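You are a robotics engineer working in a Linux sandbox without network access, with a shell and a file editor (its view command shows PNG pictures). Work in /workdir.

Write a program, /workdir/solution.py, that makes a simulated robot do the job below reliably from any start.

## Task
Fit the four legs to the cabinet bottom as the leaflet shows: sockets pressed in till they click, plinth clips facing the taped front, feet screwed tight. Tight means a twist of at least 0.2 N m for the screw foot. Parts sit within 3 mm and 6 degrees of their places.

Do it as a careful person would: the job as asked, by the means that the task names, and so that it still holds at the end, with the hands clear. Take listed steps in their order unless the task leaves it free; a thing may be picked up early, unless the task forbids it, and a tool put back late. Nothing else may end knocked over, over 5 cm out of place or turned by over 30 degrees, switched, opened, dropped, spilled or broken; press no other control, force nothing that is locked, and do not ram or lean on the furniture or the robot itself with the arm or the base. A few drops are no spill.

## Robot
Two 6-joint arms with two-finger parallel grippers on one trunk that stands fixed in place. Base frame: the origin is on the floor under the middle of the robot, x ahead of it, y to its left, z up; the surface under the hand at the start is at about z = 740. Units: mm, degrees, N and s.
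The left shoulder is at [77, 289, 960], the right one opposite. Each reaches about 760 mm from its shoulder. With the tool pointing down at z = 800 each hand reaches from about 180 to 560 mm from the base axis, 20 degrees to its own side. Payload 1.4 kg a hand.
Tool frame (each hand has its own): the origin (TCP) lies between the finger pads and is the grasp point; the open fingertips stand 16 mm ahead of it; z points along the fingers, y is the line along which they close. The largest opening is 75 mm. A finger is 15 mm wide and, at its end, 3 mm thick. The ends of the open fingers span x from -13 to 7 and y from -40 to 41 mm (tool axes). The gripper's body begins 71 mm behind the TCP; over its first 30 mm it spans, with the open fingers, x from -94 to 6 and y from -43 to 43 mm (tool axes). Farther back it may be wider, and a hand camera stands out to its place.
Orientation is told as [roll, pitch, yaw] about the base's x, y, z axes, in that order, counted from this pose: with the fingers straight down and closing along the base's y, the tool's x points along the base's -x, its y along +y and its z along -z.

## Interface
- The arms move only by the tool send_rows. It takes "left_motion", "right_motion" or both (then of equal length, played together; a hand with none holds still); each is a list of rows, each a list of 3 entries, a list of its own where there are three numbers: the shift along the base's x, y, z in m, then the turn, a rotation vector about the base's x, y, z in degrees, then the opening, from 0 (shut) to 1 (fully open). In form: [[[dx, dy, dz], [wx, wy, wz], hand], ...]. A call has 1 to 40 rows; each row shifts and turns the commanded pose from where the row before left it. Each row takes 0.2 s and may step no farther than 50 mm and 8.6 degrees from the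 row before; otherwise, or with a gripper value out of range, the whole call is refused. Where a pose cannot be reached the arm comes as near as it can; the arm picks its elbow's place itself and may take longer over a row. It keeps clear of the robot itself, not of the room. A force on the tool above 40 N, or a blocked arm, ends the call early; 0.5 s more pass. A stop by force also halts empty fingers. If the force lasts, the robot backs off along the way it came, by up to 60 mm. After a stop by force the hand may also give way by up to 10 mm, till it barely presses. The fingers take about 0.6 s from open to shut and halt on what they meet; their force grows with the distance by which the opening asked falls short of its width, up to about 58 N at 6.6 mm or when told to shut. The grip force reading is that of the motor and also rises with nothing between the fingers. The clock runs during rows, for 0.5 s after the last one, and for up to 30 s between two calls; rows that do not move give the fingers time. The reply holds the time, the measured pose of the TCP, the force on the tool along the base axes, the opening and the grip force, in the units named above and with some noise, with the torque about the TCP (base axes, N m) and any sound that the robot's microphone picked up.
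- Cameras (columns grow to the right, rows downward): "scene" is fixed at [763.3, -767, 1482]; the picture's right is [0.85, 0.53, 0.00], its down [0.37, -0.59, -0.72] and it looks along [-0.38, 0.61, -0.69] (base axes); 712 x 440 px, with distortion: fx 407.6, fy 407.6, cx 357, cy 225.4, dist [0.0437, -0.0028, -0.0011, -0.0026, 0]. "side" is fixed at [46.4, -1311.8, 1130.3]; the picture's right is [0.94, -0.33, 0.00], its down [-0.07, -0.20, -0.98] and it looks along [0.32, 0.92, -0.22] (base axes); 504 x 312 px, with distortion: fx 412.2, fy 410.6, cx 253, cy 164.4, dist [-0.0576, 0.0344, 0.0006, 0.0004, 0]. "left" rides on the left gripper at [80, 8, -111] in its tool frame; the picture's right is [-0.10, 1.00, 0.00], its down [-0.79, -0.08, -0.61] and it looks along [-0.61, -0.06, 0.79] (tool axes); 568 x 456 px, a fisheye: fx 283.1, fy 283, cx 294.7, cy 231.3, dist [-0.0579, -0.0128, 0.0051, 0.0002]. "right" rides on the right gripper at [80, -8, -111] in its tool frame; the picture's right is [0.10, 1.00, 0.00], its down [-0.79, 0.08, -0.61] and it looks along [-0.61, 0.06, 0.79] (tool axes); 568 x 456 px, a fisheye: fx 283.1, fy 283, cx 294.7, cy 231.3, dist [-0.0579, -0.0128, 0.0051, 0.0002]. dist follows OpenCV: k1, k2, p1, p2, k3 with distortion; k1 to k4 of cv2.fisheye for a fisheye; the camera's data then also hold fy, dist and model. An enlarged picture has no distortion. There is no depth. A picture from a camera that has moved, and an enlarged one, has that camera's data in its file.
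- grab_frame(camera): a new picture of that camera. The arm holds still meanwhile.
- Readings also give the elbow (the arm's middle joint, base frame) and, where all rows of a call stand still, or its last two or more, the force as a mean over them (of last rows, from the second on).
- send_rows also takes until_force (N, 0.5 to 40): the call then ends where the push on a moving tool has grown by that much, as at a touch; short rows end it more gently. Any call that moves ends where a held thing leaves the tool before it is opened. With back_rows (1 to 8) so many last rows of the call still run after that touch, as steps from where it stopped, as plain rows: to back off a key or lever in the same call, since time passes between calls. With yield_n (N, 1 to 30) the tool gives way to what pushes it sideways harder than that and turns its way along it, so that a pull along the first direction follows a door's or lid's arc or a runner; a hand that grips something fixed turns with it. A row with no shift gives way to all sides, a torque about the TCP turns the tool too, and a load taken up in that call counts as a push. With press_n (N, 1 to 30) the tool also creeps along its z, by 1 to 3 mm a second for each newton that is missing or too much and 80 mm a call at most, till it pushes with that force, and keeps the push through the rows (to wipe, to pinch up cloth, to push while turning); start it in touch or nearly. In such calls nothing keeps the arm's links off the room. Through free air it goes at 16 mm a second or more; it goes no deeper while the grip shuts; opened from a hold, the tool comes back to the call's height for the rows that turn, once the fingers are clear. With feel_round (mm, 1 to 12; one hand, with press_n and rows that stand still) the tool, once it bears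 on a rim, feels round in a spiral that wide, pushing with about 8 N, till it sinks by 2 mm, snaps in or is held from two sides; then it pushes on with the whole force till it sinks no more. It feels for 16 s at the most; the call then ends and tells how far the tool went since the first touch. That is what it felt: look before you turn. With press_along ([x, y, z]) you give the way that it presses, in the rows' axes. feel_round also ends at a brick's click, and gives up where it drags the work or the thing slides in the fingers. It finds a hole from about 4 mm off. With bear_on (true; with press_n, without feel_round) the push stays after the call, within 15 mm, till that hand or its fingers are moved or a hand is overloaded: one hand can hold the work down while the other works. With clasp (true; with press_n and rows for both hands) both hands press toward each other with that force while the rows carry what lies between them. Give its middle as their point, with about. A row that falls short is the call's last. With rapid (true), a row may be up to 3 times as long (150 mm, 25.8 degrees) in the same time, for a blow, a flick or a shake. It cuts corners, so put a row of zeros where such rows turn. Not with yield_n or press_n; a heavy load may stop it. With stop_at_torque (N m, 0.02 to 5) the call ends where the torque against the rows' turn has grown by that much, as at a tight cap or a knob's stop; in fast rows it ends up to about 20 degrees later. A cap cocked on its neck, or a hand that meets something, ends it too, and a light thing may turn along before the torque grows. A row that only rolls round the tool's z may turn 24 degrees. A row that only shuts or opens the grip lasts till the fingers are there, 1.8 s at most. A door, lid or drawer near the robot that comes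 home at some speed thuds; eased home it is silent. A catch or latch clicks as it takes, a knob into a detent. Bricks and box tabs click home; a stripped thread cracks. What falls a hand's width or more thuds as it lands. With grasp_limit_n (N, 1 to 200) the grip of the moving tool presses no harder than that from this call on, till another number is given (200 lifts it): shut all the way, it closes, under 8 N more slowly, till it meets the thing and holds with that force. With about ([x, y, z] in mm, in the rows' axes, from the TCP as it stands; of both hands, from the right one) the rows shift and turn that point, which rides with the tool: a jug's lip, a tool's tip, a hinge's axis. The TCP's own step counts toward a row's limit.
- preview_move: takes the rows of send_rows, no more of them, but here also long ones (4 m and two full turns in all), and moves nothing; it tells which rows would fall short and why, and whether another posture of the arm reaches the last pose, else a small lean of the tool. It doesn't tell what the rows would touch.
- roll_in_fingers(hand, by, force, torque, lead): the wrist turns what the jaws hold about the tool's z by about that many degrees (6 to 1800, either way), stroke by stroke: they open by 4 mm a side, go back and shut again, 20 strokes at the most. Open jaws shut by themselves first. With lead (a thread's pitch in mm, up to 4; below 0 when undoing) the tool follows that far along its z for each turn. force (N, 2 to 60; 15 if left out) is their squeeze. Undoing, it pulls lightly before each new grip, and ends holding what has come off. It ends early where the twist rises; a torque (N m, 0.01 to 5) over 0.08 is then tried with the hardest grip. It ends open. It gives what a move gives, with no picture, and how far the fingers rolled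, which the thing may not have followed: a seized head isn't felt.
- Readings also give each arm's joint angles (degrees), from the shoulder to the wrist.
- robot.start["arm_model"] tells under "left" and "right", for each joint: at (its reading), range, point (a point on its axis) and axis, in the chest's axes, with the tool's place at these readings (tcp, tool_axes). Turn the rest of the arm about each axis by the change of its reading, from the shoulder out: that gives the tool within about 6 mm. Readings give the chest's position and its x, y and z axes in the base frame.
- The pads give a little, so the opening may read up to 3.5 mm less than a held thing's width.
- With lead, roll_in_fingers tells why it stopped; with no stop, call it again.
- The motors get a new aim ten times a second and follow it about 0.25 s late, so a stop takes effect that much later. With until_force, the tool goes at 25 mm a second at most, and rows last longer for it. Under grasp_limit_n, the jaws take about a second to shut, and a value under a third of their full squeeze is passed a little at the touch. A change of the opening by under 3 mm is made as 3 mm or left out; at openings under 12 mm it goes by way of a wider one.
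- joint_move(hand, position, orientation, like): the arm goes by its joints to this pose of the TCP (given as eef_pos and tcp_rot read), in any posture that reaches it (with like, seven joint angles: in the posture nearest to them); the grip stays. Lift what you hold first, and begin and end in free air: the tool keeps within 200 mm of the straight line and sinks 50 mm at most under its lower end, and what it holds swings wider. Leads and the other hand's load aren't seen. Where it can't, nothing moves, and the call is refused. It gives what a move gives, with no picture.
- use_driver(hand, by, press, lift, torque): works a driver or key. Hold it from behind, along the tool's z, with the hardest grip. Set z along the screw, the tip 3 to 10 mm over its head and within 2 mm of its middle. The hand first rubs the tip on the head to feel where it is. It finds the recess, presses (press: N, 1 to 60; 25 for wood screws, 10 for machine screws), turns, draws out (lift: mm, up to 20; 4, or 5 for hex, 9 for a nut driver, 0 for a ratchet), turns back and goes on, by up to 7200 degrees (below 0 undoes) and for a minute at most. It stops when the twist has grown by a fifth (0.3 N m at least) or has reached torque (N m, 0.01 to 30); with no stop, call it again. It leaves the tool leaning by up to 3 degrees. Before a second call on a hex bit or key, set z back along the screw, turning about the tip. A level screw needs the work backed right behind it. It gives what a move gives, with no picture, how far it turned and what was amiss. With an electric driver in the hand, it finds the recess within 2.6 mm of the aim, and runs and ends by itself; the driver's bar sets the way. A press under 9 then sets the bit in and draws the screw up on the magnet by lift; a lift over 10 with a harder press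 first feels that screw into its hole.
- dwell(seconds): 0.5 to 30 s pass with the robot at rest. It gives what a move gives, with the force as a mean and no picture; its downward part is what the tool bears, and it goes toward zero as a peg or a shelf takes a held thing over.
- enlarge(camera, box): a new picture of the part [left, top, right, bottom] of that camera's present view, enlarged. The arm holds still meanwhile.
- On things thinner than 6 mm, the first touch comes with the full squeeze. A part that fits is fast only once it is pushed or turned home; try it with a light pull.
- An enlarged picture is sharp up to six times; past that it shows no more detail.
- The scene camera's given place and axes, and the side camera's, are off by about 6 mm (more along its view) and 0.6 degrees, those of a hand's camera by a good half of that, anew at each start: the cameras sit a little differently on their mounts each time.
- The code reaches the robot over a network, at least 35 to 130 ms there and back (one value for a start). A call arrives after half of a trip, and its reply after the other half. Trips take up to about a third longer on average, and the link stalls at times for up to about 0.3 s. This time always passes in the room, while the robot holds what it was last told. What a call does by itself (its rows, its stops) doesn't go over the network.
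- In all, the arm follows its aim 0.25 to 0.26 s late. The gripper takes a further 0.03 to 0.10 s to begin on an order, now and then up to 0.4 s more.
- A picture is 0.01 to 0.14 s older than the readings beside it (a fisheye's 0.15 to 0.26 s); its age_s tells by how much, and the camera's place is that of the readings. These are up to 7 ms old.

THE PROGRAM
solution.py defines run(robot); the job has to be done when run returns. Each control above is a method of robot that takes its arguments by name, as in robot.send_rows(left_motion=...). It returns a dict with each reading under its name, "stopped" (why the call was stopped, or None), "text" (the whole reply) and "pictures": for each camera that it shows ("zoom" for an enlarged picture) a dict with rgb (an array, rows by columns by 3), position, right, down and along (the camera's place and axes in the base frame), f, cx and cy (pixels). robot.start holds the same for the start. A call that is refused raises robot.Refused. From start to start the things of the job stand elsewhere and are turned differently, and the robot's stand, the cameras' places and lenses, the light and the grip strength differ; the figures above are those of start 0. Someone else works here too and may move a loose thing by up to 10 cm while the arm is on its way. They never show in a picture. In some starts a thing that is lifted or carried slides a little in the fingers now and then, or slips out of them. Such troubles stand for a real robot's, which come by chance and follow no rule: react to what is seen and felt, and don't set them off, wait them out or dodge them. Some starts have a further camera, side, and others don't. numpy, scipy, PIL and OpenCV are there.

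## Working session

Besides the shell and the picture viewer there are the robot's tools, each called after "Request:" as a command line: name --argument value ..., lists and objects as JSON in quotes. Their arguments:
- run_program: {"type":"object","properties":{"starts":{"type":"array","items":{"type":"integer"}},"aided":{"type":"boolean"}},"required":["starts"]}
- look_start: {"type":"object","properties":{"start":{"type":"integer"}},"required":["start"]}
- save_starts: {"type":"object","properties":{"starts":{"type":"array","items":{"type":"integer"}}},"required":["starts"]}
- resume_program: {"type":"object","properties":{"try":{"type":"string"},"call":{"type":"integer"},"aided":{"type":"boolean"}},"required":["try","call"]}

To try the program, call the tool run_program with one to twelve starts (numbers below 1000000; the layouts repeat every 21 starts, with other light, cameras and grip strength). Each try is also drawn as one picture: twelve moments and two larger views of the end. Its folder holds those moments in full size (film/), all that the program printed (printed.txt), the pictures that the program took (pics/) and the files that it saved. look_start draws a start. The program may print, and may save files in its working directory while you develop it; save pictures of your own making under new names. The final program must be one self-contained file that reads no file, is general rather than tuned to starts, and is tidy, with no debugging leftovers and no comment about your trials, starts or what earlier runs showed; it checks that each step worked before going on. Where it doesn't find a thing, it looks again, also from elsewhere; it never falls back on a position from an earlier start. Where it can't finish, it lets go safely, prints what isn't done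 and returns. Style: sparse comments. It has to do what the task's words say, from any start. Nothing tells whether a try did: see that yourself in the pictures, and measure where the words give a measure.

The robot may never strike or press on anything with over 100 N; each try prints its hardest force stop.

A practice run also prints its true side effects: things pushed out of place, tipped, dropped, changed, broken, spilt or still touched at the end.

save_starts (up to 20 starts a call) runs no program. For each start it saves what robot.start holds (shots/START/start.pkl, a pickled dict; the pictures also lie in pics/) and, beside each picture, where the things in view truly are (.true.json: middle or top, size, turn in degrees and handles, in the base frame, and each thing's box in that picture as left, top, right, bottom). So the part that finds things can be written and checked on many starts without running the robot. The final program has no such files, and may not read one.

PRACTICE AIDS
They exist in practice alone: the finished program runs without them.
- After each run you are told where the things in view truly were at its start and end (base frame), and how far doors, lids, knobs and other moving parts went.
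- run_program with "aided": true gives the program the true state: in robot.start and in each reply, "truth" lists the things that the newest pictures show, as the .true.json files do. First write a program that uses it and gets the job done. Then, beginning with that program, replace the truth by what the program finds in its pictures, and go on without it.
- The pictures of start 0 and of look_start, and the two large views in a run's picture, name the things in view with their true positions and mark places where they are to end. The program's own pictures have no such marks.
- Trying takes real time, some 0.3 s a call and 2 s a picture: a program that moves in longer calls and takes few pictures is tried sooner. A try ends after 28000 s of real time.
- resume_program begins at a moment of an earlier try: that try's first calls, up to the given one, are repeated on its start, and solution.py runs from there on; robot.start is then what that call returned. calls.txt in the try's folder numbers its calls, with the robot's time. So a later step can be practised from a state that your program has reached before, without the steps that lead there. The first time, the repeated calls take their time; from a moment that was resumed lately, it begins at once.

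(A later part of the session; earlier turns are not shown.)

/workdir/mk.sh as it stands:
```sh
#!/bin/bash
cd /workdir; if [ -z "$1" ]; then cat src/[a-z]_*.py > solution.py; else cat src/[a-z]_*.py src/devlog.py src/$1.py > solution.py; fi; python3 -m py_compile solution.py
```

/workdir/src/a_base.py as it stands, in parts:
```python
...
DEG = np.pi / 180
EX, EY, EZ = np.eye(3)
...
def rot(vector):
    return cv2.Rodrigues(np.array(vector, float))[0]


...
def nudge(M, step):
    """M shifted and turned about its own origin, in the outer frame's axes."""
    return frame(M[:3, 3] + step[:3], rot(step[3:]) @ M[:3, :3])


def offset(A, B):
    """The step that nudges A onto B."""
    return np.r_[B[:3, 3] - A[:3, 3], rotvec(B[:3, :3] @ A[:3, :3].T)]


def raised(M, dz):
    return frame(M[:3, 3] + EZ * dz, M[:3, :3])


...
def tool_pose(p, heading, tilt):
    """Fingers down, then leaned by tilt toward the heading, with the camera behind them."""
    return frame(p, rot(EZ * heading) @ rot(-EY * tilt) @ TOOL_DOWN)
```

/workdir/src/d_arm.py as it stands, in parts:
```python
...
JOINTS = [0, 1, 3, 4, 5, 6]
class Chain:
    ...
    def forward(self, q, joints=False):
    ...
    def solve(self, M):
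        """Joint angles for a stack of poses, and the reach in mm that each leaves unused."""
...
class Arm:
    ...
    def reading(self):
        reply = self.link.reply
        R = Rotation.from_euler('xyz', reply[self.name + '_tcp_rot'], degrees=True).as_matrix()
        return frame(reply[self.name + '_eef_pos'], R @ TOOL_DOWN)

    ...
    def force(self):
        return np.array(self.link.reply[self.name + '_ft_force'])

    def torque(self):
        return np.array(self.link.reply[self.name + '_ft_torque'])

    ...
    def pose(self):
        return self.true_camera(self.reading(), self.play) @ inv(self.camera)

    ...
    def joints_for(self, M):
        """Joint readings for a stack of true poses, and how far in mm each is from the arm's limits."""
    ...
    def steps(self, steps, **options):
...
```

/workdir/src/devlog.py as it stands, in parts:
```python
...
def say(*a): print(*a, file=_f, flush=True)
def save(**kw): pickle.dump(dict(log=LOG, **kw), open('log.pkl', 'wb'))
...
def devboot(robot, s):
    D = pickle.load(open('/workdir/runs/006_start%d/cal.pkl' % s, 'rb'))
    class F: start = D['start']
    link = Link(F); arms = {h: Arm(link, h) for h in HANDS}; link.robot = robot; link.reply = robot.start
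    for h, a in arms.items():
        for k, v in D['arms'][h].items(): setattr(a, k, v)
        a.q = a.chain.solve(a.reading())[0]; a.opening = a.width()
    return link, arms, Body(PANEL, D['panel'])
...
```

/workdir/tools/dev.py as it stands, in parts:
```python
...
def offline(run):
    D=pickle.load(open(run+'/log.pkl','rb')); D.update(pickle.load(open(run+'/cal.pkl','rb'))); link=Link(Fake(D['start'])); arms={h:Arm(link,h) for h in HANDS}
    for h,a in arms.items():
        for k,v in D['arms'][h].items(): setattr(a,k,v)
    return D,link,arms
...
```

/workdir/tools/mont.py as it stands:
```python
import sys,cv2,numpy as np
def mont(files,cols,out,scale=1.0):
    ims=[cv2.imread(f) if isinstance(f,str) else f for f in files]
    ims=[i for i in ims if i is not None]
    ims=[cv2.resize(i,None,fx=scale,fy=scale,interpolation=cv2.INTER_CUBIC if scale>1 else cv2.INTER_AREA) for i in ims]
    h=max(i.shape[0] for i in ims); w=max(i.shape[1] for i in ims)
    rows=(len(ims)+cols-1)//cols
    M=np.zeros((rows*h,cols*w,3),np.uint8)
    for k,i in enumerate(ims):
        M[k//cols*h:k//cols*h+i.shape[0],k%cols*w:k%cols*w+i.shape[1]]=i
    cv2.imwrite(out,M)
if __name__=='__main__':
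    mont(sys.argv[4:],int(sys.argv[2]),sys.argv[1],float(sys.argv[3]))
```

```bash
cd /workdir && cat > tools/j1.py <<'E'
exec(open('/workdir/tools/dev.py').read())
import matplotlib
E
cat > tools/j1.py <<'E'
exec(open('/workdir/tools/dev.py').read())
for s in (0,1,4,5,7):
  D,link,arms=offline(f'runs/006_start{s}')
  for h,a in arms.items():
    link.reply=D['start']; C=a.reading(); R=[]
    for n,kw,r,_ in D['log']:
        if n!='send_rows' or h+'_motion' not in kw: continue
        qs=[a.chain.solve(C)[0]]
        for d,w,g in kw[h+'_motion']: C=nudge(C,np.r_[np.array(d)*1000,np.array(w)*DEG]); qs.append(a.chain.solve(C)[0])
        link.reply=r; q=a.chain.solve(a.reading())[0]; R.append((qs[-1]-q,qs[-1]-qs[-6],q))
    R=np.array(R)/DEG; out=[]
    for j in range(6):
        ok=abs(R[:,1,j])>1; A=np.c_[np.sign(R[ok,1,j]),np.ones(ok.sum())]; x=np.linalg.lstsq(A,R[ok,0,j],rcond=None)[0]
        out.append('%5.2f %5.2f (%.2f)'%(*x,np.std(R[ok,0,j]-A@x)))
    print(s,h[0],' | '.join(out))
E
python3 tools/j1.py
```

```text
0 l  0.11  0.04 (0.10) |  0.43  0.15 (0.21) |  0.37 -0.25 (0.27) |  0.36  0.04 (0.27) |  0.28  0.05 (0.14) |  0.24  0.03 (0.19)
0 r  0.11 -0.02 (0.13) |  0.35  0.11 (0.15) |  0.25 -0.17 (0.13) |  0.33  0.06 (0.15) |  0.30 -0.03 (0.16) |  0.25  0.07 (0.19)
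1 l  0.21 -0.02 (0.08) |  0.33 -0.01 (0.15) |  0.17  0.00 (0.24) |  0.27  0.05 (0.29) |  0.38 -0.05 (0.16) |  0.21  0.00 (0.17)
1 r  0.14  0.05 (0.11) |  0.39 -0.07 (0.19) |  0.25  0.05 (0.30) |  0.24  0.01 (0.27) |  0.35  0.05 (0.15) |  0.27 -0.00 (0.15)
4 l  0.13 -0.03 (0.12) |  0.20 -0.02 (0.29) |  0.01  0.20 (0.52) |  0.14 -0.07 (0.36) |  0.26 -0.03 (0.12) |  0.23  0.03 (0.20)
4 r  0.18  0.00 (0.20) |  0.28  0.14 (0.33) |  0.14 -0.26 (0.51) |  0.26  0.01 (0.30) |  0.32  0.07 (0.19) |  0.27  0.00 (0.20)
5 l  0.17  0.10 (0.09) |  0.32 -0.08 (0.12) |  0.14 -0.03 (0.31) |  0.30  0.09 (0.33) |  0.25  0.03 (0.14) |  0.29  0.12 (0.15)
5 r  0.14  0.04 (0.11) |  0.19 -0.17 (0.16) |  0.09  0.28 (0.33) |  0.19 -0.20 (0.26) |  0.27 -0.03 (0.19) |  0.18  0.11 (0.14)
7 l  0.10 -0.05 (0.18) |  0.34  0.10 (0.28) |  0.32  0.08 (0.44) |  0.30 -0.34 (0.34) |  0.27 -0.04 (0.16) |  0.07  0.01 (0.18)
7 r  0.27 -0.01 (0.15) |  0.37  0.16 (0.34) |  0.41 -0.27 (0.50) |  0.25  0.11 (0.35) |  0.38  0.02 (0.16) |  0.33  0.03 (0.18)
```

```bash
cd /workdir && cat > src/e4.py <<'E'
def run(robot):
    link, arms, panel = devboot(robot, 0); a = arms['left']
    D = pickle.load(open('/workdir/runs/006_start0/log.pkl', 'rb')); now = link.reply; link.reply = D['start']; C = a.reading(); link.reply = now
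    for n, kw, r, _ in D['log']:
        if n == 'send_rows':
            for d, w, g in kw.get('left_motion', []): C = nudge(C, np.r_[np.array(d) * 1000, np.array(w) * DEG])
    S = dict(C=C); R = []
    def cmd(qs, wait=2, **kw):
        rows = []
        for q in qs:
            M = a.chain.forward(q); rows.append(offset(S['C'], M)); S['C'] = M
        r = a.steps(rows + [np.zeros(6)] * wait, **kw); R.append((q, a.q, a.force(), a.torque(), r.get('left_mean force'))); return r
    def go(q, n=20): return cmd(np.linspace(a.chain.solve(S['C'])[0], q, n)[1:])
    a.opening = 20
    for M in (tool_pose((400, 50, 830), -30 * DEG, 0), tool_pose((560, 90, 830), -20 * DEG, 35 * DEG)):
        q = a.joints_for(M)[0]; go(a.joints_for(raised(M, 80))[0]); go(q, 8)
        for s in [1] * 8 + [-1] * 10 + [1] * 8:
            q = q + s * 0.15 * DEG * np.array([1, 1, 1, -1, 1, 1]); cmd([q], 1); say(((R[-1][0] - R[-1][1]) / DEG), a.force(), a.torque())
        q = a.joints_for(raised(M, -59))[0]; go(q, 10); say('touch', a.pose()[:3, 3])
        for F in (3, 8, 15, 25, 35, 20, 8, 3, 0):
            Mq, P, A = a.chain.forward(a.q, True); J = np.cross(A, Mq[:3, 3] - P) / 1000
            c = a.q + (J @ (0, 0, -F)) / np.array([80, 80, 80, 10, 10, 10]); r = cmd(np.linspace(a.chain.solve(S['C'])[0], c, 6)[1:], 3)
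            say(F, ((R[-1][0] - R[-1][1]) / DEG), a.pose()[:3, 3], r.get('left_mean force'), a.torque(), r['stopped'])
            if r['stopped']: break
        go(a.joints_for(raised(M, 50))[0])
    save(R=R)
E
./mk.sh e4
```

```text
(no output)
```

Request:
resume_program --try "006_start0" --call 72

```text
start 0: the program ran to its end; ended at 256 s after 73 calls; force stops 0; side effects: none; picture: runs/008_start0/film.png
truly, at the start (base frame, mm): bottom panel middle [453.0, 1.0, 749.0], turned 175.0 degrees; leg tube middle [432.0, -347.0, 797.0], turned -41.0 degrees; leg tube middle [278.0, -217.0, 788.0], turned -80.0 degrees; leg tube middle [639.0, -334.0, 756.0], turned -91.0 degrees; leg tube middle [651.0, -264.0, 756.0], turned 79.0 degrees; plinth clip middle [359.0, 352.0, 759.0], turned -81.0 degrees; plinth clip middle [373.0, 258.0, 759.0], turned -81.0 degrees; leg socket middle [549.0, 382.0, 770.0], turned -81.0 degrees; leg socket middle [564.0, 288.0, 770.0], turned -81.0 degrees; leg socket middle [452.0, 367.0, 770.0], turned -81.0 degrees; leg socket middle [461.0, 257.0, 770.0], turned 50.0 degrees; screw foot middle [306.0, -317.0, 771.0], turned 141.0 degrees; screw foot middle [391.0, -449.0, 764.0], turned -176.0 degrees; screw foot middle [504.0, -322.0, 771.0], turned 105.0 degrees; screw foot middle [526.0, -501.0, 762.0], turned -140.0 degrees; socket board middle [469.0, 309.0, 750.0], turned -81.0 degrees
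truly, at the end (base frame, mm): bottom panel middle [453.0, 1.0, 749.0], turned 175.0 degrees; leg tube middle [432.0, -347.0, 797.0], turned -41.0 degrees; leg tube middle [278.0, -217.0, 788.0], turned -80.0 degrees; leg tube middle [639.0, -334.0, 756.0], turned -91.0 degrees; leg tube middle [651.0, -264.0, 756.0], turned 79.0 degrees; plinth clip middle [359.0, 352.0, 759.0], turned -81.0 degrees; plinth clip middle [373.0, 258.0, 759.0], turned -81.0 degrees; leg socket middle [549.0, 382.0, 770.0], turned -81.0 degrees; leg socket middle [564.0, 288.0, 770.0], turned -81.0 degrees; leg socket middle [452.0, 367.0, 770.0], turned -81.0 degrees; leg socket middle [461.0, 257.0, 770.0], turned 50.0 degrees; screw foot middle [306.0, -317.0, 771.0], turned 141.0 degrees; screw foot middle [391.0, -449.0, 764.0], turned -176.0 degrees; screw foot middle [504.0, -322.0, 771.0], turned 105.0 degrees; screw foot middle [526.0, -501.0, 762.0], turned -140.0 degrees; leg leaflet middle [769.0, 0.0, 873.0], turned -82.0 degrees
```

```bash
cd /workdir && cat runs/008_start0/dev.txt | cut -c1-230
```

```text
[ 0.15  0.46 -0.13  0.1   0.24  0.24] [ 0.2 -0.7  1.1] [0.01 0.01 0.02]
[ 0.27  0.41 -0.48  0.14  0.37  0.35] [-8.3  7.7 -0.7] [-0.07 -0.02 -0.02]
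[ 0.09  0.44 -0.33  0.27  0.2   0.27] [-1.1  1.  -0.1] [-0.02  0.    0.  ]
[ 0.15  0.65 -0.66  0.33  0.39  0.23] [ 0.5 -0.9  0.2] [-0.05  0.06 -0.03]
[ 0.06  0.64 -1.03  0.48  0.1   0.24] [-5.4  4.1 -1.1] [-0.08 -0.01  0.  ]
[ 0.18  1.01 -1.24  0.79  0.3   0.36] [-0.1 -0.2  0.6] [-0.04  0.05 -0.06]
[ 0.22  0.64 -0.8   0.46  0.52  0.31] [-0.9  0.9  0. ] [ 0.01  0.01 -0.01]
[ 0.1   0.81 -0.8   0.45  0.27  0.18] [-3.8  3.   1.2] [ 0.    0.04 -0.01]
[ 0.01  0.75 -1.04  0.61  0.12  0.09] [-0.6  0.9  0.1] [-0.05  0.   -0.01]
[-0.05  0.51 -0.86  0.63 -0.05  0.03] [-0.8  0.9  0.7] [-0.01  0.03  0.01]
[-0.13  0.29 -0.43  0.27 -0.2  -0.15] [-2.1  1.5 -1.8] [ 0.   -0.03  0.03]
[-0.12  0.04 -0.01  0.11 -0.08 -0.14] [ 1.8 -1.4  0.2] [ 0.03 -0.01  0.  ]
[-0.18 -0.07 -0.01 -0.04 -0.21 -0.3 ] [-2.4  1.7 -0.4] [-0.01 -0.05 -0.02]
[-0.12  0.02 -0.7   0.58  0.01 -0.23] [ 0.5 -1.  -0.6] [ 0.03 -0.01 -0.04]
[-0.14 -0.18 -0.79  0.53 -0.11 -0.25] [-0.6  0.6 -1. ] [-0.01 -0.02  0.03]
[-0.2  -0.31 -0.59  0.41 -0.28 -0.31] [-0.1  0.  -1.3] [ 0.02 -0.01  0.02]
[-0.16  0.08 -1.05  0.85 -0.31 -0.38] [ 2.5 -1.3 -0.3] [ 0.04 -0.05  0.  ]
[-0.25 -0.21 -0.67  0.52 -0.45 -0.47] [ 3.  -2.  -0.4] [ 0.04 -0.02  0.03]
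[-0.09  0.05 -0.89  0.63 -0.3  -0.31] [ 3.3 -3.4  1.8] [0.11 0.05 0.02]
[ 0.    0.19 -0.74  0.49 -0.15 -0.21] [ 2.  -1.7  0.5] [ 0.06  0.04 -0.02]
[ 0.01  0.38 -0.94  0.53 -0.08 -0.11] [-1.1  0.3 -0.4] [ 0.    0.03 -0.02]
[ 0.08  0.51 -0.73  0.35  0.07  0.06] [-1.5  1.8  0.3] [0.04 0.   0.  ]
[ 0.09  0.36 -0.3  -0.    0.15  0.18] [-2.   1.5  0.7] [ 0.   -0.01 -0.02]
[ 0.25  0.48 -0.1  -0.17  0.3   0.33] [-0.9  1.5 -0.2] [ 0.   -0.01 -0.04]
[ 0.3   0.73 -0.55  0.27  0.44  0.38] [0.7 0.  1.2] [-0.01  0.01  0.  ]
[ 0.1   0.61 -0.64  0.17  0.27  0.29] [-0.6  1.1 -0.9] [ 0.03  0.   -0.03]
touch [398.08  49.26 774.24]
3 [-0.07  1.1  -0.4  -0.    0.   -0.05] [398.03  49.39 772.39] [2.75, -2.24, 2.9] [0.02 0.03 0.  ] None
8 [ 0.01  2.24  1.18 -2.39  0.13  0.07] [397.89  49.44 771.88] [1.98, -1.42, 8.99] [0.   0.04 0.01] None
15 [-0.04  4.69  1.4  -3.82  0.2   0.07] [397.67  49.65 771.32] [0.19, -0.23, 15.73] [ 0.    0.   -0.02] None
25 [-0.    7.4   3.04 -6.87  0.37  0.19] [397.3   49.99 770.22] [-0.89, 0.63, 24.82] [0.03 0.01 0.01] None
35 [-0.09  9.78  4.08 -9.81  0.46  0.27] [394.19  52.95 764.19] [-0.87, 0.73, 33.47] [-0.04 -0.07  0.01] None
20 [ 0.05  6.75  2.55 -5.8   0.38  0.21] [397.28  50.02 770.47] [-0.28, 0.3, 21.75] [ 0.11 -0.04 -0.02] None
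8 [-0.    2.6   1.06 -2.26  0.09  0.05] [397.76  49.7  772.2 ] [0.52, -0.89, 7.81] [ 0.07 -0.01 -0.03] None
3 [ 0.07  1.    0.33 -0.74  0.13  0.09] [397.81  49.37 772.72] [1.25, -1.04, 3.34] [0.01 0.03 0.03] None
0 [-0.04  0.15 -0.24  0.19 -0.02  0.06] [397.78  49.48 772.84] [0.67, -0.42, -0.24] [ 0.03 -0.02  0.03] None
[ 0.08  0.55 -0.36  0.38  0.47  0.11] [-0.3  0.9  1.3] [-0.01  0.02  0.01]
[ 0.19  0.33 -0.17  0.12  0.23  0.2 ] [ 6.8 -3.7 -0.1] [0.03 0.08 0.05]
[ 0.08  0.44 -0.62  0.47  0.1   0.2 ] [-2.9  1.   0.4] [ 0.01  0.01 -0.02]
[ 0.16  0.64 -0.73  0.65  0.36  0.39] [0.3 1.3 0.5] [ 0.02  0.06 -0.02]
[ 0.08  0.58 -0.53  0.4   0.1   0.16] [-0.7  1.6  0.7] [ 0.02 -0.01 -0.04]
[ 0.1   0.7  -0.44  0.43  0.17  0.2 ] [-1.5  0.4  1.6] [-0.04  0.06 -0.06]
[ 0.25  0.61 -0.85  0.78  0.4   0.42] [-9.8  5.1  0.3] [-0.07 -0.09 -0.01]
[ 0.27  0.71 -0.66  0.59  0.22  0.2 ] [-1.   0.5  1.7] [-0.04  0.   -0.1 ]
[ 0.05  0.56 -0.85  0.68  0.1   0.07] [-1.4  0.8 -0.7] [-0.01  0.   -0.01]
[ 0.15  0.45 -0.66  0.37  0.09 -0.04] [ 6.  -3.5 -0.7] [0.07 0.09 0.06]
[-0.09  0.27 -0.8   0.41 -0.2  -0.28] [-0.1  0.3 -0.9] [0.01 0.03 0.01]
[-0.2   0.1  -0.36  0.19 -0.35 -0.38] [-1.3  1.1 -1.5] [ 0.   -0.01  0.03]
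[-0.13 -0.03 -0.47  0.24 -0.26 -0.  ] [-1.3  0.4 -0.7] [-0.02 -0.04  0.05]
[-0.32 -0.06 -0.49  0.37 -0.3  -0.09] [ 8.7 -3.8 -0.8] [ 0.04  0.07 -0.03]
[-0.22 -0.32 -0.56  0.35 -0.41 -0.21] [ 0.7 -0.4  0.6] [0.04 0.03 0.03]
[-0.28 -0.45 -0.29  0.16 -0.57 -0.36] [-0.2 -0.6 -0.4] [ 0.02 -0.03  0.05]
[-0.08 -0.53  0.15 -0.27 -0.17  0.05] [-0.5 -0.7 -0.4] [ 0.   -0.02  0.07]
[-0.14 -0.47 -0.24  0.41 -0.37 -0.09] [ 4.1 -2.1 -0.3] [0.07 0.03 0.01]
[-0.05 -0.22 -0.75  0.63 -0.18  0.09] [ 1.4 -1.  -1.3] [ 0.02  0.01 -0.02]
[-0.09 -0.18 -0.23  0.01 -0.11  0.23] [-6.2  2.8 -0.4] [-0.06 -0.09  0.03]
[ 0.06  0.08 -0.33  0.29  0.06  0.31] [ 1.1 -1.2  0. ] [ 0.02  0.01 -0.03]
[ 0.16  0.19 -0.48  0.29  0.26  0.5 ] [ 1.3 -0.4 -0.2] [ 0.01  0.02 -0.02]
[ 0.11  0.36 -0.41  0.26  0.17  0.14] [0.1 0.9 1.2] [-0.05  0.02 -0.04]
[ 0.18  0.55 -0.6   0.49  0.27  0.23] [ 1.7  0.9 -0.3] [ 0.    0.01 -0.03]
[ 0.16  0.48 -0.32  0.22  0.36  0.4 ] [-0.9  0.5  0.8] [-0.02 -0.01 -0.02]
[ 0.15  0.56 -0.56  0.49  0.27  0.32] [-6.4  3.5  0.1] [-0.1  -0.05 -0.09]
touch [557.8   88.89 776.01]
3 [-0.02  0.95  0.37  1.7  -0.05  0.09] [556.01  89.82 772.89] [0.4, 0.05, 3.49] [-0.01 -0.02 -0.02] None
8 [-0.    3.04  1.46  4.41 -0.44  0.01] [554.89  90.03 771.91] [1.75, -0.92, 8.6] [-0.07  0.    0.03] None
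15 [ 0.05  5.68  2.94  7.83 -0.87  0.29] [552.55  90.71 770.49] [1.11, -0.79, 15.1] [-0.07 -0.09 -0.01] None
25 [-0.08  9.32  5.59 14.75 -1.95  0.33] [559.3   87.69 774.54] [-0.38, 0.08, 24.83] [-0.05 -0.11 -0.02] stopped in row 8 (left hand): the arm was blocked (hand on something outside); the commanded pose is now the measured one
```

```bash
cd /workdir && cat > tools/j2.py <<'E'
exec(open('/workdir/tools/dev.py').read())
D,link,arms=offline('runs/006_start0'); a=arms['left']
L=pickle.load(open('runs/008_start0/log.pkl','rb')); R=L['R']
for i in list(range(2,18)):
    c,q,F,T,_=R[i]; c0,q0=R[i-1][:2]
    o=rot(-EZ*np.arctan2(50-300,400-60)); f=lambda d:np.r_[o@d[:3],o@d[3:]/DEG]
    print(f(offset(a.chain.forward(c0),a.chain.forward(c))),f(offset(a.chain.forward(q0),a.chain.forward(q))),(q-q0)/DEG,np.array(L['log'][i][2]['left_joint angles'])[JOINTS],o@F)
E
python3 tools/j2.py
```

```text
[-0.46 -0.8  -1.74  0.16  0.14 -0.01] [ 0.07 -0.94 -2.8  -0.01  0.1  -0.1 ] [ 0.12  0.3   0.11 -0.31 -0.01  0.02] [38.2 54.3 58.6 68.6 91.3  8.4] [ 0.58 -0.45  1.1 ]
[-0.47 -0.79 -1.74  0.16  0.14 -0.01] [-2.1  -0.18 -3.3   0.04  0.51 -0.  ] [ 0.04  0.2   0.49 -0.18  0.02  0.04] [38.2 54.6 58.9 68.6 91.3  8.4] [-11.25   1.29  -0.7 ]
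[-0.47 -0.79 -1.74  0.16  0.14 -0.01] [ 0.8  -1.77 -1.2   0.32 -0.16 -0.11] [ 0.33  0.13  0.   -0.28  0.32  0.23] [38.5 54.7 59.1 68.3 91.6  8.7] [-1.48  0.15 -0.1 ]
[-0.48 -0.79 -1.74  0.16  0.14 -0.01] [-1.35 -0.87 -1.4  -0.02  0.2   0.1 ] [ 0.09 -0.06  0.48 -0.21 -0.04  0.19] [38.7 54.6 59.6 67.9 91.6  8.8] [ 0.94 -0.43  0.2 ]
[-0.49 -0.79 -1.73  0.16  0.14 -0.01] [-1.72 -0.52 -3.2   0.46  0.35 -0.12] [ 0.24  0.16  0.52 -0.3   0.44  0.14] [38.9 54.7 60.2 67.6 92.   9. ] [-6.78  0.1  -1.1 ]
[-0.5  -0.78 -1.73  0.16  0.14 -0.01] [ 0.58 -0.45 -0.1  -0.07 -0.31  0.  ] [ 0.03 -0.22  0.36 -0.46 -0.05  0.03] [38.9 54.6 60.4 67.3 92.   9.1] [ 0.04 -0.22  0.6 ]
[-0.51 -0.78 -1.73  0.16  0.14 -0.01] [-0.53 -1.13 -2.5  -0.05  0.4   0.1 ] [ 0.11  0.51 -0.29  0.18 -0.07  0.2 ] [39.  55.1 60.1 67.4 91.9  9.2] [-1.26  0.19  0.  ]
[-0.52 -0.78 -1.73  0.16  0.14 -0.01] [-0.09 -1.06 -0.5   0.41 -0.05 -0.02] [ 0.27 -0.02  0.15 -0.15  0.4   0.27] [39.3 55.1 60.3 67.2 92.3  9.4] [-4.84  0.17  1.2 ]
[ 0.52  0.78  1.73 -0.16 -0.14  0.01] [-0.22  0.46  0.3   0.   -0.   -0.  ] [-0.05 -0.09  0.1  -0.01  0.   -0.05] [39.2 55.  60.3 67.3 92.3  9.4] [-1.02  0.37  0.1 ]
[ 0.51  0.78  1.73 -0.16 -0.14  0.01] [ 0.91  0.79  0.6   0.01 -0.1  -0.  ] [-0.09  0.09 -0.33  0.14  0.02 -0.09] [39.1 55.1 59.9 67.5 92.3  9.3] [-1.18  0.25  0.7 ]
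[ 0.5   0.78  1.73 -0.16 -0.14  0.01] [ 0.64  0.47  1.9  -0.    0.    0.1 ] [-0.07  0.07 -0.58  0.51 -0.    0.03] [39.  55.1 59.5 67.9 92.3  9.3] [-2.58 -0.04 -1.8 ]
[ 0.49  0.79  1.73 -0.16 -0.14  0.01] [ 1.28  0.45  1.5  -0.29 -0.13  0.01] [-0.16  0.1  -0.57  0.31 -0.27 -0.16] [38.9 55.1 59.1 68.1 92.1  9.3] [ 2.28 -0.06  0.2 ]
[ 0.48  0.79  1.74 -0.16 -0.14  0.01] [-0.33  0.62  1.1  -0.01  0.1   0.1 ] [-0.09 -0.04 -0.16  0.3  -0.02  0.01] [38.8 55.2 58.7 68.5 92.   9.2] [-2.94 -0.05 -0.4 ]
[ 0.47  0.79  1.74 -0.16 -0.14  0.01] [-0.17  0.74 -0.5  -0.39 -0.15  0.01] [-0.22 -0.25  0.55 -0.47 -0.37 -0.22] [38.6 55.  59.2 68.1 91.6  9. ] [ 1.   -0.51 -0.6 ]
[ 0.47  0.79  1.74 -0.16 -0.14  0.01] [-0.63  1.03  0.   -0.02  0.2  -0.  ] [-0.13  0.05 -0.06  0.2  -0.03 -0.13] [38.5 55.  59.2 68.3 91.6  8.9] [-0.84  0.13 -1.  ]
[ 0.46  0.8   1.74 -0.16 -0.14  0.01] [ 0.69  0.75  1.6   0.01 -0.1  -0.  ] [-0.09 -0.02 -0.36  0.27  0.02 -0.09] [38.4 55.  58.8 68.6 91.6  8.8] [-0.08 -0.06 -1.3 ]
```

```bash
cd /workdir && python3 - <<'E'
s=open('src/e4.py').read()
a=s.index("    for M in (tool_pose")
s=s[:a]+'''    M = tool_pose((400, 50, 830), -36 * DEG, 0); o = rot(EZ * 36 * DEG)
    q = a.joints_for(M)[0]; go(a.joints_for(raised(M, 80))[0]); go(q, 8)
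    def rep(tag):
        d = offset(a.reading(), S['C']); say(tag, np.r_[o @ d[:3], o @ d[3:] / DEG], (a.chain.solve(S['C'])[0] - a.q) / DEG, o @ a.force())
    for i in range(5): a.steps([np.zeros(6)]); rep('still')
    for name, d, n in (('r', (1, 0, 0), 1), ('t', (0, 1, 0), 1), ('r5', (1, 0, 0), 5)):
        for s in [1] * 7 + [-1] * 7:
            st = np.r_[o.T @ d, 0, 0, 0] * s; S['C'] = nudge(S['C'], st); a.steps([st / n] * n + [0 * st] * 3); rep(name + '%+d' % s)
    for j in (2, 3):
        for s in [1] * 6 + [-1] * 6:
            q = a.chain.solve(S['C'])[0] + s * .2 * DEG * np.eye(6)[j]; cmd([q], 3); rep('j%d%+d' % (j + 1, s))
    save(R=R)
'''
open('src/e4.py','w').write(s)
E
./mk.sh e4
```

```text
(no output)
```

Request:
resume_program --try "006_start0" --call 72

```text
start 0: the program ran to its end; ended at 260 s after 73 calls; force stops 0; side effects: none; picture: runs/009_start0/film.png
truly, at the start (base frame, mm): bottom panel middle [453.0, 1.0, 749.0], turned 175.0 degrees; leg tube middle [432.0, -347.0, 797.0], turned -41.0 degrees; leg tube middle [278.0, -217.0, 788.0], turned -80.0 degrees; leg tube middle [639.0, -334.0, 756.0], turned -91.0 degrees; leg tube middle [651.0, -264.0, 756.0], turned 79.0 degrees; plinth clip middle [359.0, 352.0, 759.0], turned -81.0 degrees; plinth clip middle [373.0, 258.0, 759.0], turned -81.0 degrees; leg socket middle [549.0, 382.0, 770.0], turned -81.0 degrees; leg socket middle [564.0, 288.0, 770.0], turned -81.0 degrees; leg socket middle [452.0, 367.0, 770.0], turned -81.0 degrees; leg socket middle [461.0, 257.0, 770.0], turned 50.0 degrees; screw foot middle [306.0, -317.0, 771.0], turned 141.0 degrees; screw foot middle [391.0, -449.0, 764.0], turned -176.0 degrees; screw foot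 middle [504.0, -322.0, 771.0], turned 105.0 degrees; screw foot middle [526.0, -501.0, 762.0], turned -140.0 degrees; socket board middle [469.0, 309.0, 750.0], turned -81.0 degrees
truly, at the end (base frame, mm): bottom panel middle [453.0, 1.0, 749.0], turned 175.0 degrees; leg tube middle [432.0, -347.0, 797.0], turned -41.0 degrees; leg tube middle [278.0, -217.0, 788.0], turned -80.0 degrees; leg tube middle [639.0, -334.0, 756.0], turned -91.0 degrees; leg tube middle [651.0, -264.0, 756.0], turned 79.0 degrees; plinth clip middle [359.0, 352.0, 759.0], turned -81.0 degrees; plinth clip middle [373.0, 258.0, 759.0], turned -81.0 degrees; leg socket middle [549.0, 382.0, 770.0], turned -81.0 degrees; leg socket middle [564.0, 288.0, 770.0], turned -81.0 degrees; leg socket middle [452.0, 367.0, 770.0], turned -81.0 degrees; leg socket middle [461.0, 257.0, 770.0], turned 50.0 degrees; screw foot middle [306.0, -317.0, 771.0], turned 141.0 degrees; screw foot middle [391.0, -449.0, 764.0], turned -176.0 degrees; screw foot middle [504.0, -322.0, 771.0], turned 105.0 degrees; screw foot middle [526.0, -501.0, 762.0], turned -140.0 degrees; leg board middle [435.0, -310.0, 749.0], turned -90.0 degrees
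```

```bash
cd /workdir && cat runs/009_start0/dev.txt | cut -c1-230
```

```text
still [-0.76  0.28 -3.72 -0.03  0.42  0.18] [-0.06  0.49  0.03 -0.1  -0.05  0.12] [ 0.27 -0.54  0.7 ]
still [-0.76  0.28 -3.72 -0.03  0.42  0.18] [-0.06  0.49  0.03 -0.1  -0.05  0.12] [-0.07  0.44 -0.7 ]
still [-0.76  0.28 -3.62 -0.03  0.42  0.18] [-0.06  0.49  0.01 -0.08 -0.05  0.12] [0.07 0.42 0.6 ]
still [-0.68  0.34 -3.62 -0.03  0.32  0.18] [-0.07  0.38  0.19 -0.25 -0.05  0.11] [-0.01  0.36  1.  ]
still [-0.68  0.34 -3.62 -0.03  0.32  0.18] [-0.07  0.38  0.19 -0.25 -0.05  0.11] [0.  0.  1.1]
r+1 [ 0.24  0.28 -1.82 -0.13  0.12  0.19] [-0.1   0.3  -0.13 -0.06 -0.14  0.08] [-3.01 -0.45  0.1 ]
r+1 [ 0.38  0.27 -1.32 -0.03  0.22  0.18] [-0.07  0.47 -0.53  0.28 -0.04  0.12] [-1.7   0.13 -0.2 ]
r+1 [-0.08  0.58 -1.32 -0.03  0.32  0.18] [-0.1   0.46 -0.49  0.35 -0.05  0.08] [-2.38 -0.12  0.  ]
r+1 [-0.38  0.5  -1.52 -0.03  0.32  0.18] [-0.09  0.37 -0.29  0.23 -0.05  0.09] [-2.74 -0.14 -0.1 ]
r+1 [-0.3   0.57 -1.52 -0.03  0.42  0.18] [-0.1   0.54 -0.58  0.46 -0.05  0.08] [-3.11  0.71 -0.4 ]
r+1 [-0.24  0.5  -1.22 -0.03  0.42  0.18] [-0.09  0.55 -0.68  0.54 -0.05  0.09] [-3.2   0.15  0.  ]
r+1 [-0.24  0.52 -0.92 -0.03  0.32  0.18] [-0.09  0.4  -0.48  0.4  -0.05  0.09] [-2.87  0.88 -0.7 ]
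r-1 [-1.24  0.52 -0.92 -0.03  0.42  0.18] [-0.09  0.21 -0.1   0.31 -0.05  0.09] [-3.07 -0.37  0.  ]
r-1 [-0.48  0.31  0.58 -0.13  0.02  0.19] [-0.1  -0.17  0.19 -0.01 -0.13  0.09] [ 0.26 -0.18  0.2 ]
r-1 [ 1.74  0.3   3.08 -0.13 -0.48  0.19] [-0.1  -0.26 -0.32  0.09 -0.11  0.08] [ 1.   -0.02 -0.4 ]
r-1 [ 2.24  0.28  4.08 -0.13 -0.58  0.19] [-0.1  -0.29 -0.52  0.22 -0.1   0.08] [ 2.32  0.2  -0.2 ]
r-1 [ 1.24  0.28  3.98 -0.13 -0.58  0.19] [-0.09 -0.6   0.09 -0.08 -0.1   0.09] [ 2.46 -0.32 -0.3 ]
r-1 [ 2.17 -0.17  4.28 -0.03 -0.68  0.08] [ 0.   -0.45 -0.29  0.06  0.    0.09] [ 3.51  0.45 -0.7 ]
r-1 [ 1.69 -0.04  3.08 -0.03 -0.58  0.08] [-0.01 -0.41 -0.07 -0.1  -0.    0.07] [2.3  0.07 0.2 ]
t+1 [ 1.91  0.5   3.08 -0.03 -0.68  0.08] [-0.08 -0.48  0.05 -0.25  0.01  0.01] [ 2.96 -0.32 -0.6 ]
t+1 [ 1.86  0.72  2.98 -0.03 -0.68  0.08] [-0.1  -0.5   0.1  -0.28  0.01 -0.02] [3.03 0.59 0.1 ]
t+1 [ 1.73  1.38  3.78 -0.03 -0.58  0.08] [-0.18 -0.45 -0.15  0.01  0.   -0.1 ] [ 3.09  0.51 -0.3 ]
t+1 [ 1.69  2.1   3.78 -0.03 -0.58  0.08] [-0.27 -0.48 -0.11 -0.01  0.   -0.18] [ 2.93 -0.46 -0.2 ]
t+1 [ 2.1   1.18  3.78 -0.03 -0.58 -0.02] [-0.15 -0.34 -0.36  0.11  0.   -0.17] [ 2.57 -0.48 -0.2 ]
t+1 [ 2.05  1.4   3.98 -0.03 -0.58 -0.02] [-0.17 -0.37 -0.36  0.13  0.   -0.19] [0.99 0.35 0.  ]
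t+1 [ 2.1   2.32  3.98 -0.03 -0.58 -0.02] [-0.28 -0.36 -0.37  0.14  0.01 -0.3 ] [ 2.43 -0.96 -0.2 ]
t-1 [ 2.21  1.51  3.98 -0.03 -0.58  0.08] [-0.2  -0.32 -0.45  0.18 -0.   -0.12] [ 2.88 -1.24  0.1 ]
t-1 [ 2.19  0.88  3.88 -0.03 -0.58  0.08] [-0.12 -0.31 -0.44  0.16 -0.   -0.04] [ 0.86  0.01 -0.4 ]
t-1 [ 2.28  0.43  3.58 -0.03 -0.58  0.18] [-0.08 -0.26 -0.47  0.14 -0.01  0.1 ] [ 0.77 -0.55  0.2 ]
t-1 [ 2.29 -0.07  3.48 -0.03 -0.58  0.18] [-0.02 -0.24 -0.47  0.13 -0.01  0.16] [ 1.13 -0.54 -0.2 ]
t-1 [ 2.36 -0.65  3.58 -0.03 -0.58  0.18] [ 0.05 -0.22 -0.54  0.18 -0.01  0.23] [ 1.87 -0.37 -0.7 ]
t-1 [ 1.5  -1.15  2.88 -0.03 -0.48  0.18] [ 0.11 -0.31 -0.2   0.02 -0.02  0.29] [-0.93 -0.43 -1.7 ]
t-1 [ 1.5  -1.29  2.98 -0.03 -0.38  0.18] [ 0.12 -0.18 -0.44  0.24 -0.02  0.31] [ 2.53  0.6  -0.3 ]
r5+1 [ 0.74 -1.09  1.58 -0.03 -0.08  0.18] [ 0.1   0.06 -0.49  0.35 -0.03  0.28] [-1.06  0.1   0.  ]
r5+1 [-0.02 -0.88 -0.12 -0.03  0.22  0.18] [ 0.07  0.31 -0.5   0.42 -0.05  0.25] [-2.    0.03 -0.3 ]
r5+1 [-0.27 -1.54 -0.52 -0.03  0.32  0.18] [ 0.15  0.39 -0.56  0.48 -0.05  0.33] [-3.04  0.27 -0.6 ]
r5+1 [-1.12 -1.03 -0.72 -0.03  0.42  0.18] [ 0.09  0.26 -0.25  0.4  -0.06  0.27] [-3.37  0.39  0.1 ]
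r5+1 [-1.22 -1.22 -1.32 -0.03  0.42  0.18] [ 0.11  0.26 -0.1   0.26 -0.06  0.3 ] [-3.63 -0.78 -0.7 ]
r5+1 [-1.05 -1.44 -1.02 -0.03  0.42  0.08] [ 0.15  0.31 -0.26  0.37 -0.06  0.23] [-2.33  0.66 -0.3 ]
r5+1 [-1.03 -1.29 -1.52 -0.03  0.42  0.08] [ 0.13  0.34 -0.2   0.28 -0.06  0.21] [-2.87  0.38 -0.6 ]
r5-1 [-1.17 -1.28 -0.52 -0.03  0.22  0.08] [ 0.13 -0.04  0.23  0.02 -0.05  0.22] [ 0.36  0.01 -0.1 ]
r5-1 [ 0.3  -1.1   1.38 -0.03 -0.18  0.18] [ 0.1  -0.2   0.03 -0.   -0.03  0.28] [ 1.99  0.33 -0.4 ]
r5-1 [ 0.52 -1.08  2.38 -0.03 -0.38  0.18] [ 0.1  -0.46  0.23 -0.15 -0.02  0.28] [ 1.51 -0.38  0.3 ]
r5-1 [ 1.1  -1.04  3.08 -0.03 -0.58  0.18] [ 0.1  -0.58  0.25 -0.25 -0.01  0.28] [ 2.72 -0.   -0.3 ]
r5-1 [ 1.58 -1.2   3.98 -0.03 -0.68  0.18] [ 0.12 -0.6   0.07 -0.14 -0.01  0.3 ] [ 2.76 -0.22 -0.6 ]
r5-1 [ 1.6  -1.08  3.98 -0.03 -0.68  0.18] [ 0.1  -0.6   0.06 -0.14 -0.01  0.29] [ 2.72 -0.   -0.4 ]
r5-1 [ 1.48 -0.93  3.48 -0.03 -0.58  0.18] [ 0.08 -0.48 -0.03 -0.07 -0.01  0.27] [ 2.28 -0.07 -0.5 ]
j3+1 [ 2.23 -0.73  3.37 -0.02 -0.48  0.18] [ 0.06 -0.12 -0.66  0.3  -0.    0.24] [ 2.17  0.59 -0.9 ]
j3+1 [ 1.18 -0.61  1.46 -0.01 -0.18  0.28] [ 0.04  0.06 -0.48  0.25 -0.01  0.32] [-0.94 -0.07  0.5 ]
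j3+1 [ 0.71 -0.43  1.15  0.    0.01  0.28] [ 0.02  0.18 -0.61  0.44 -0.01  0.3 ] [ 1.07 -0.46 -0.2 ]
j3+1 [ 0.85 -0.42  1.25  0.01  0.01 -0.12] [ 0.06  0.21 -0.68  0.48  0.02 -0.05] [-1.75 -0.65 -0.1 ]
j3+1 [ 1.61 -1.44  2.05 -0.07 -0.19 -0.21] [ 0.16  0.14 -0.78  0.45 -0.06 -0.05] [-11.66   0.06  -0.3 ]
j3+1 [ 1.11 -0.05  1.75 -0.06 -0.09 -0.01] [-0.02  0.12 -0.65  0.44 -0.06 -0.03] [0.15 0.48 0.2 ]
j3-1 [ 0.17 -0.36  0.49 -0.08  0.01 -0.11] [ 0.03  0.04 -0.19  0.16 -0.07 -0.09] [-1.86  0.01 -1.1 ]
j3-1 [-0.43 -0.31 -0.16  0.01  0.11 -0.12] [ 0.05  0.03  0.    0.08  0.01 -0.06] [-2.08 -0.03 -0.6 ]
j3-1 [ 0.12 -0.29  0.19  0.    0.01 -0.12] [ 0.05  0.05 -0.13  0.09  0.01 -0.07] [-1.58 -0.04 -0.3 ]
j3-1 [ 0.99 -0.39  0.84 -0.01 -0.19 -0.12] [ 0.05  0.02 -0.27  0.06  0.01 -0.06] [-1.65 -0.95 -0.9 ]
j3-1 [ 0.41 -0.2   1.   -0.02 -0.09 -0.12] [ 0.03 -0.04 -0.18  0.13 -0.01 -0.09] [ 0.57  0.41 -0.1 ]
j3-1 [ 0.84 -0.38  1.05 -0.03 -0.18 -0.12] [ 0.05 -0.04 -0.21  0.06 -0.02 -0.07] [-2.76 -0.28 -0.2 ]
j4+1 [ 0.01 -0.2   1.11 -0.02  0.01 -0.12] [ 0.03 -0.03 -0.19  0.24 -0.01 -0.09] [ 0.56 -0.09 -0.9 ]
j4+1 [ 0.86 -0.29  2.37 -0.01 -0.09 -0.12] [ 0.04  0.03 -0.62  0.5   0.   -0.08] [-0.23  0.82  0.2 ]
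j4+1 [ 0.17 -0.13  2.53  0.    0.01 -0.02] [ 0.02 -0.05 -0.48  0.55  0.    0.  ] [ 0.32 -0.26 -0.5 ]
j4+1 [ 0.64  0.13  3.29  0.01  0.01 -0.02] [-0.01  0.04 -0.84  0.81  0.02 -0.03] [ 0.41 -0.57  0.  ]
j4+1 [ 0.93  0.13  3.06  0.03 -0.09 -0.02] [-0.01  0.01 -0.75  0.65  0.03 -0.02] [-0.8  -0.09 -0.8 ]
j4+1 [ 0.09  0.17  3.23  0.04  0.11 -0.02] [-0.01  0.01 -0.74  0.84  0.03 -0.02] [0.82 0.23 0.  ]
j4-1 [ 0.98  0.19  2.91  0.03 -0.09 -0.02] [-0.02  0.03 -0.75  0.63  0.03 -0.03] [ 1.62  0.32 -1.2 ]
j4-1 [ 1.07  0.12  1.08  0.02 -0.19 -0.02] [-0.01  0.02 -0.34  0.13  0.03 -0.03] [-1.72 -0.01 -0.3 ]
j4-1 [ 1.26  0.25  1.57  0.01 -0.19 -0.02] [-0.03  0.06 -0.51  0.26  0.02 -0.05] [ 2.24  0.15 -0.6 ]
j4-1 [ 2.03 -0.07  1.35 -0.   -0.39 -0.12] [ 0.01  0.04 -0.47  0.04  0.02 -0.1 ] [-1.07  0.46 -0.5 ]
j4-1 [ 1.88 -0.32  0.94 -0.01 -0.39 -0.12] [ 0.04  0.02 -0.33 -0.07  0.01 -0.08] [-0.49  0.51 -0.4 ]
j4-1 [ 2.41 -0.31  0.73 -0.02 -0.49 -0.12] [ 0.04  0.06 -0.38 -0.17  0.   -0.08] [-0.72 -0.03 -0.1 ]
```

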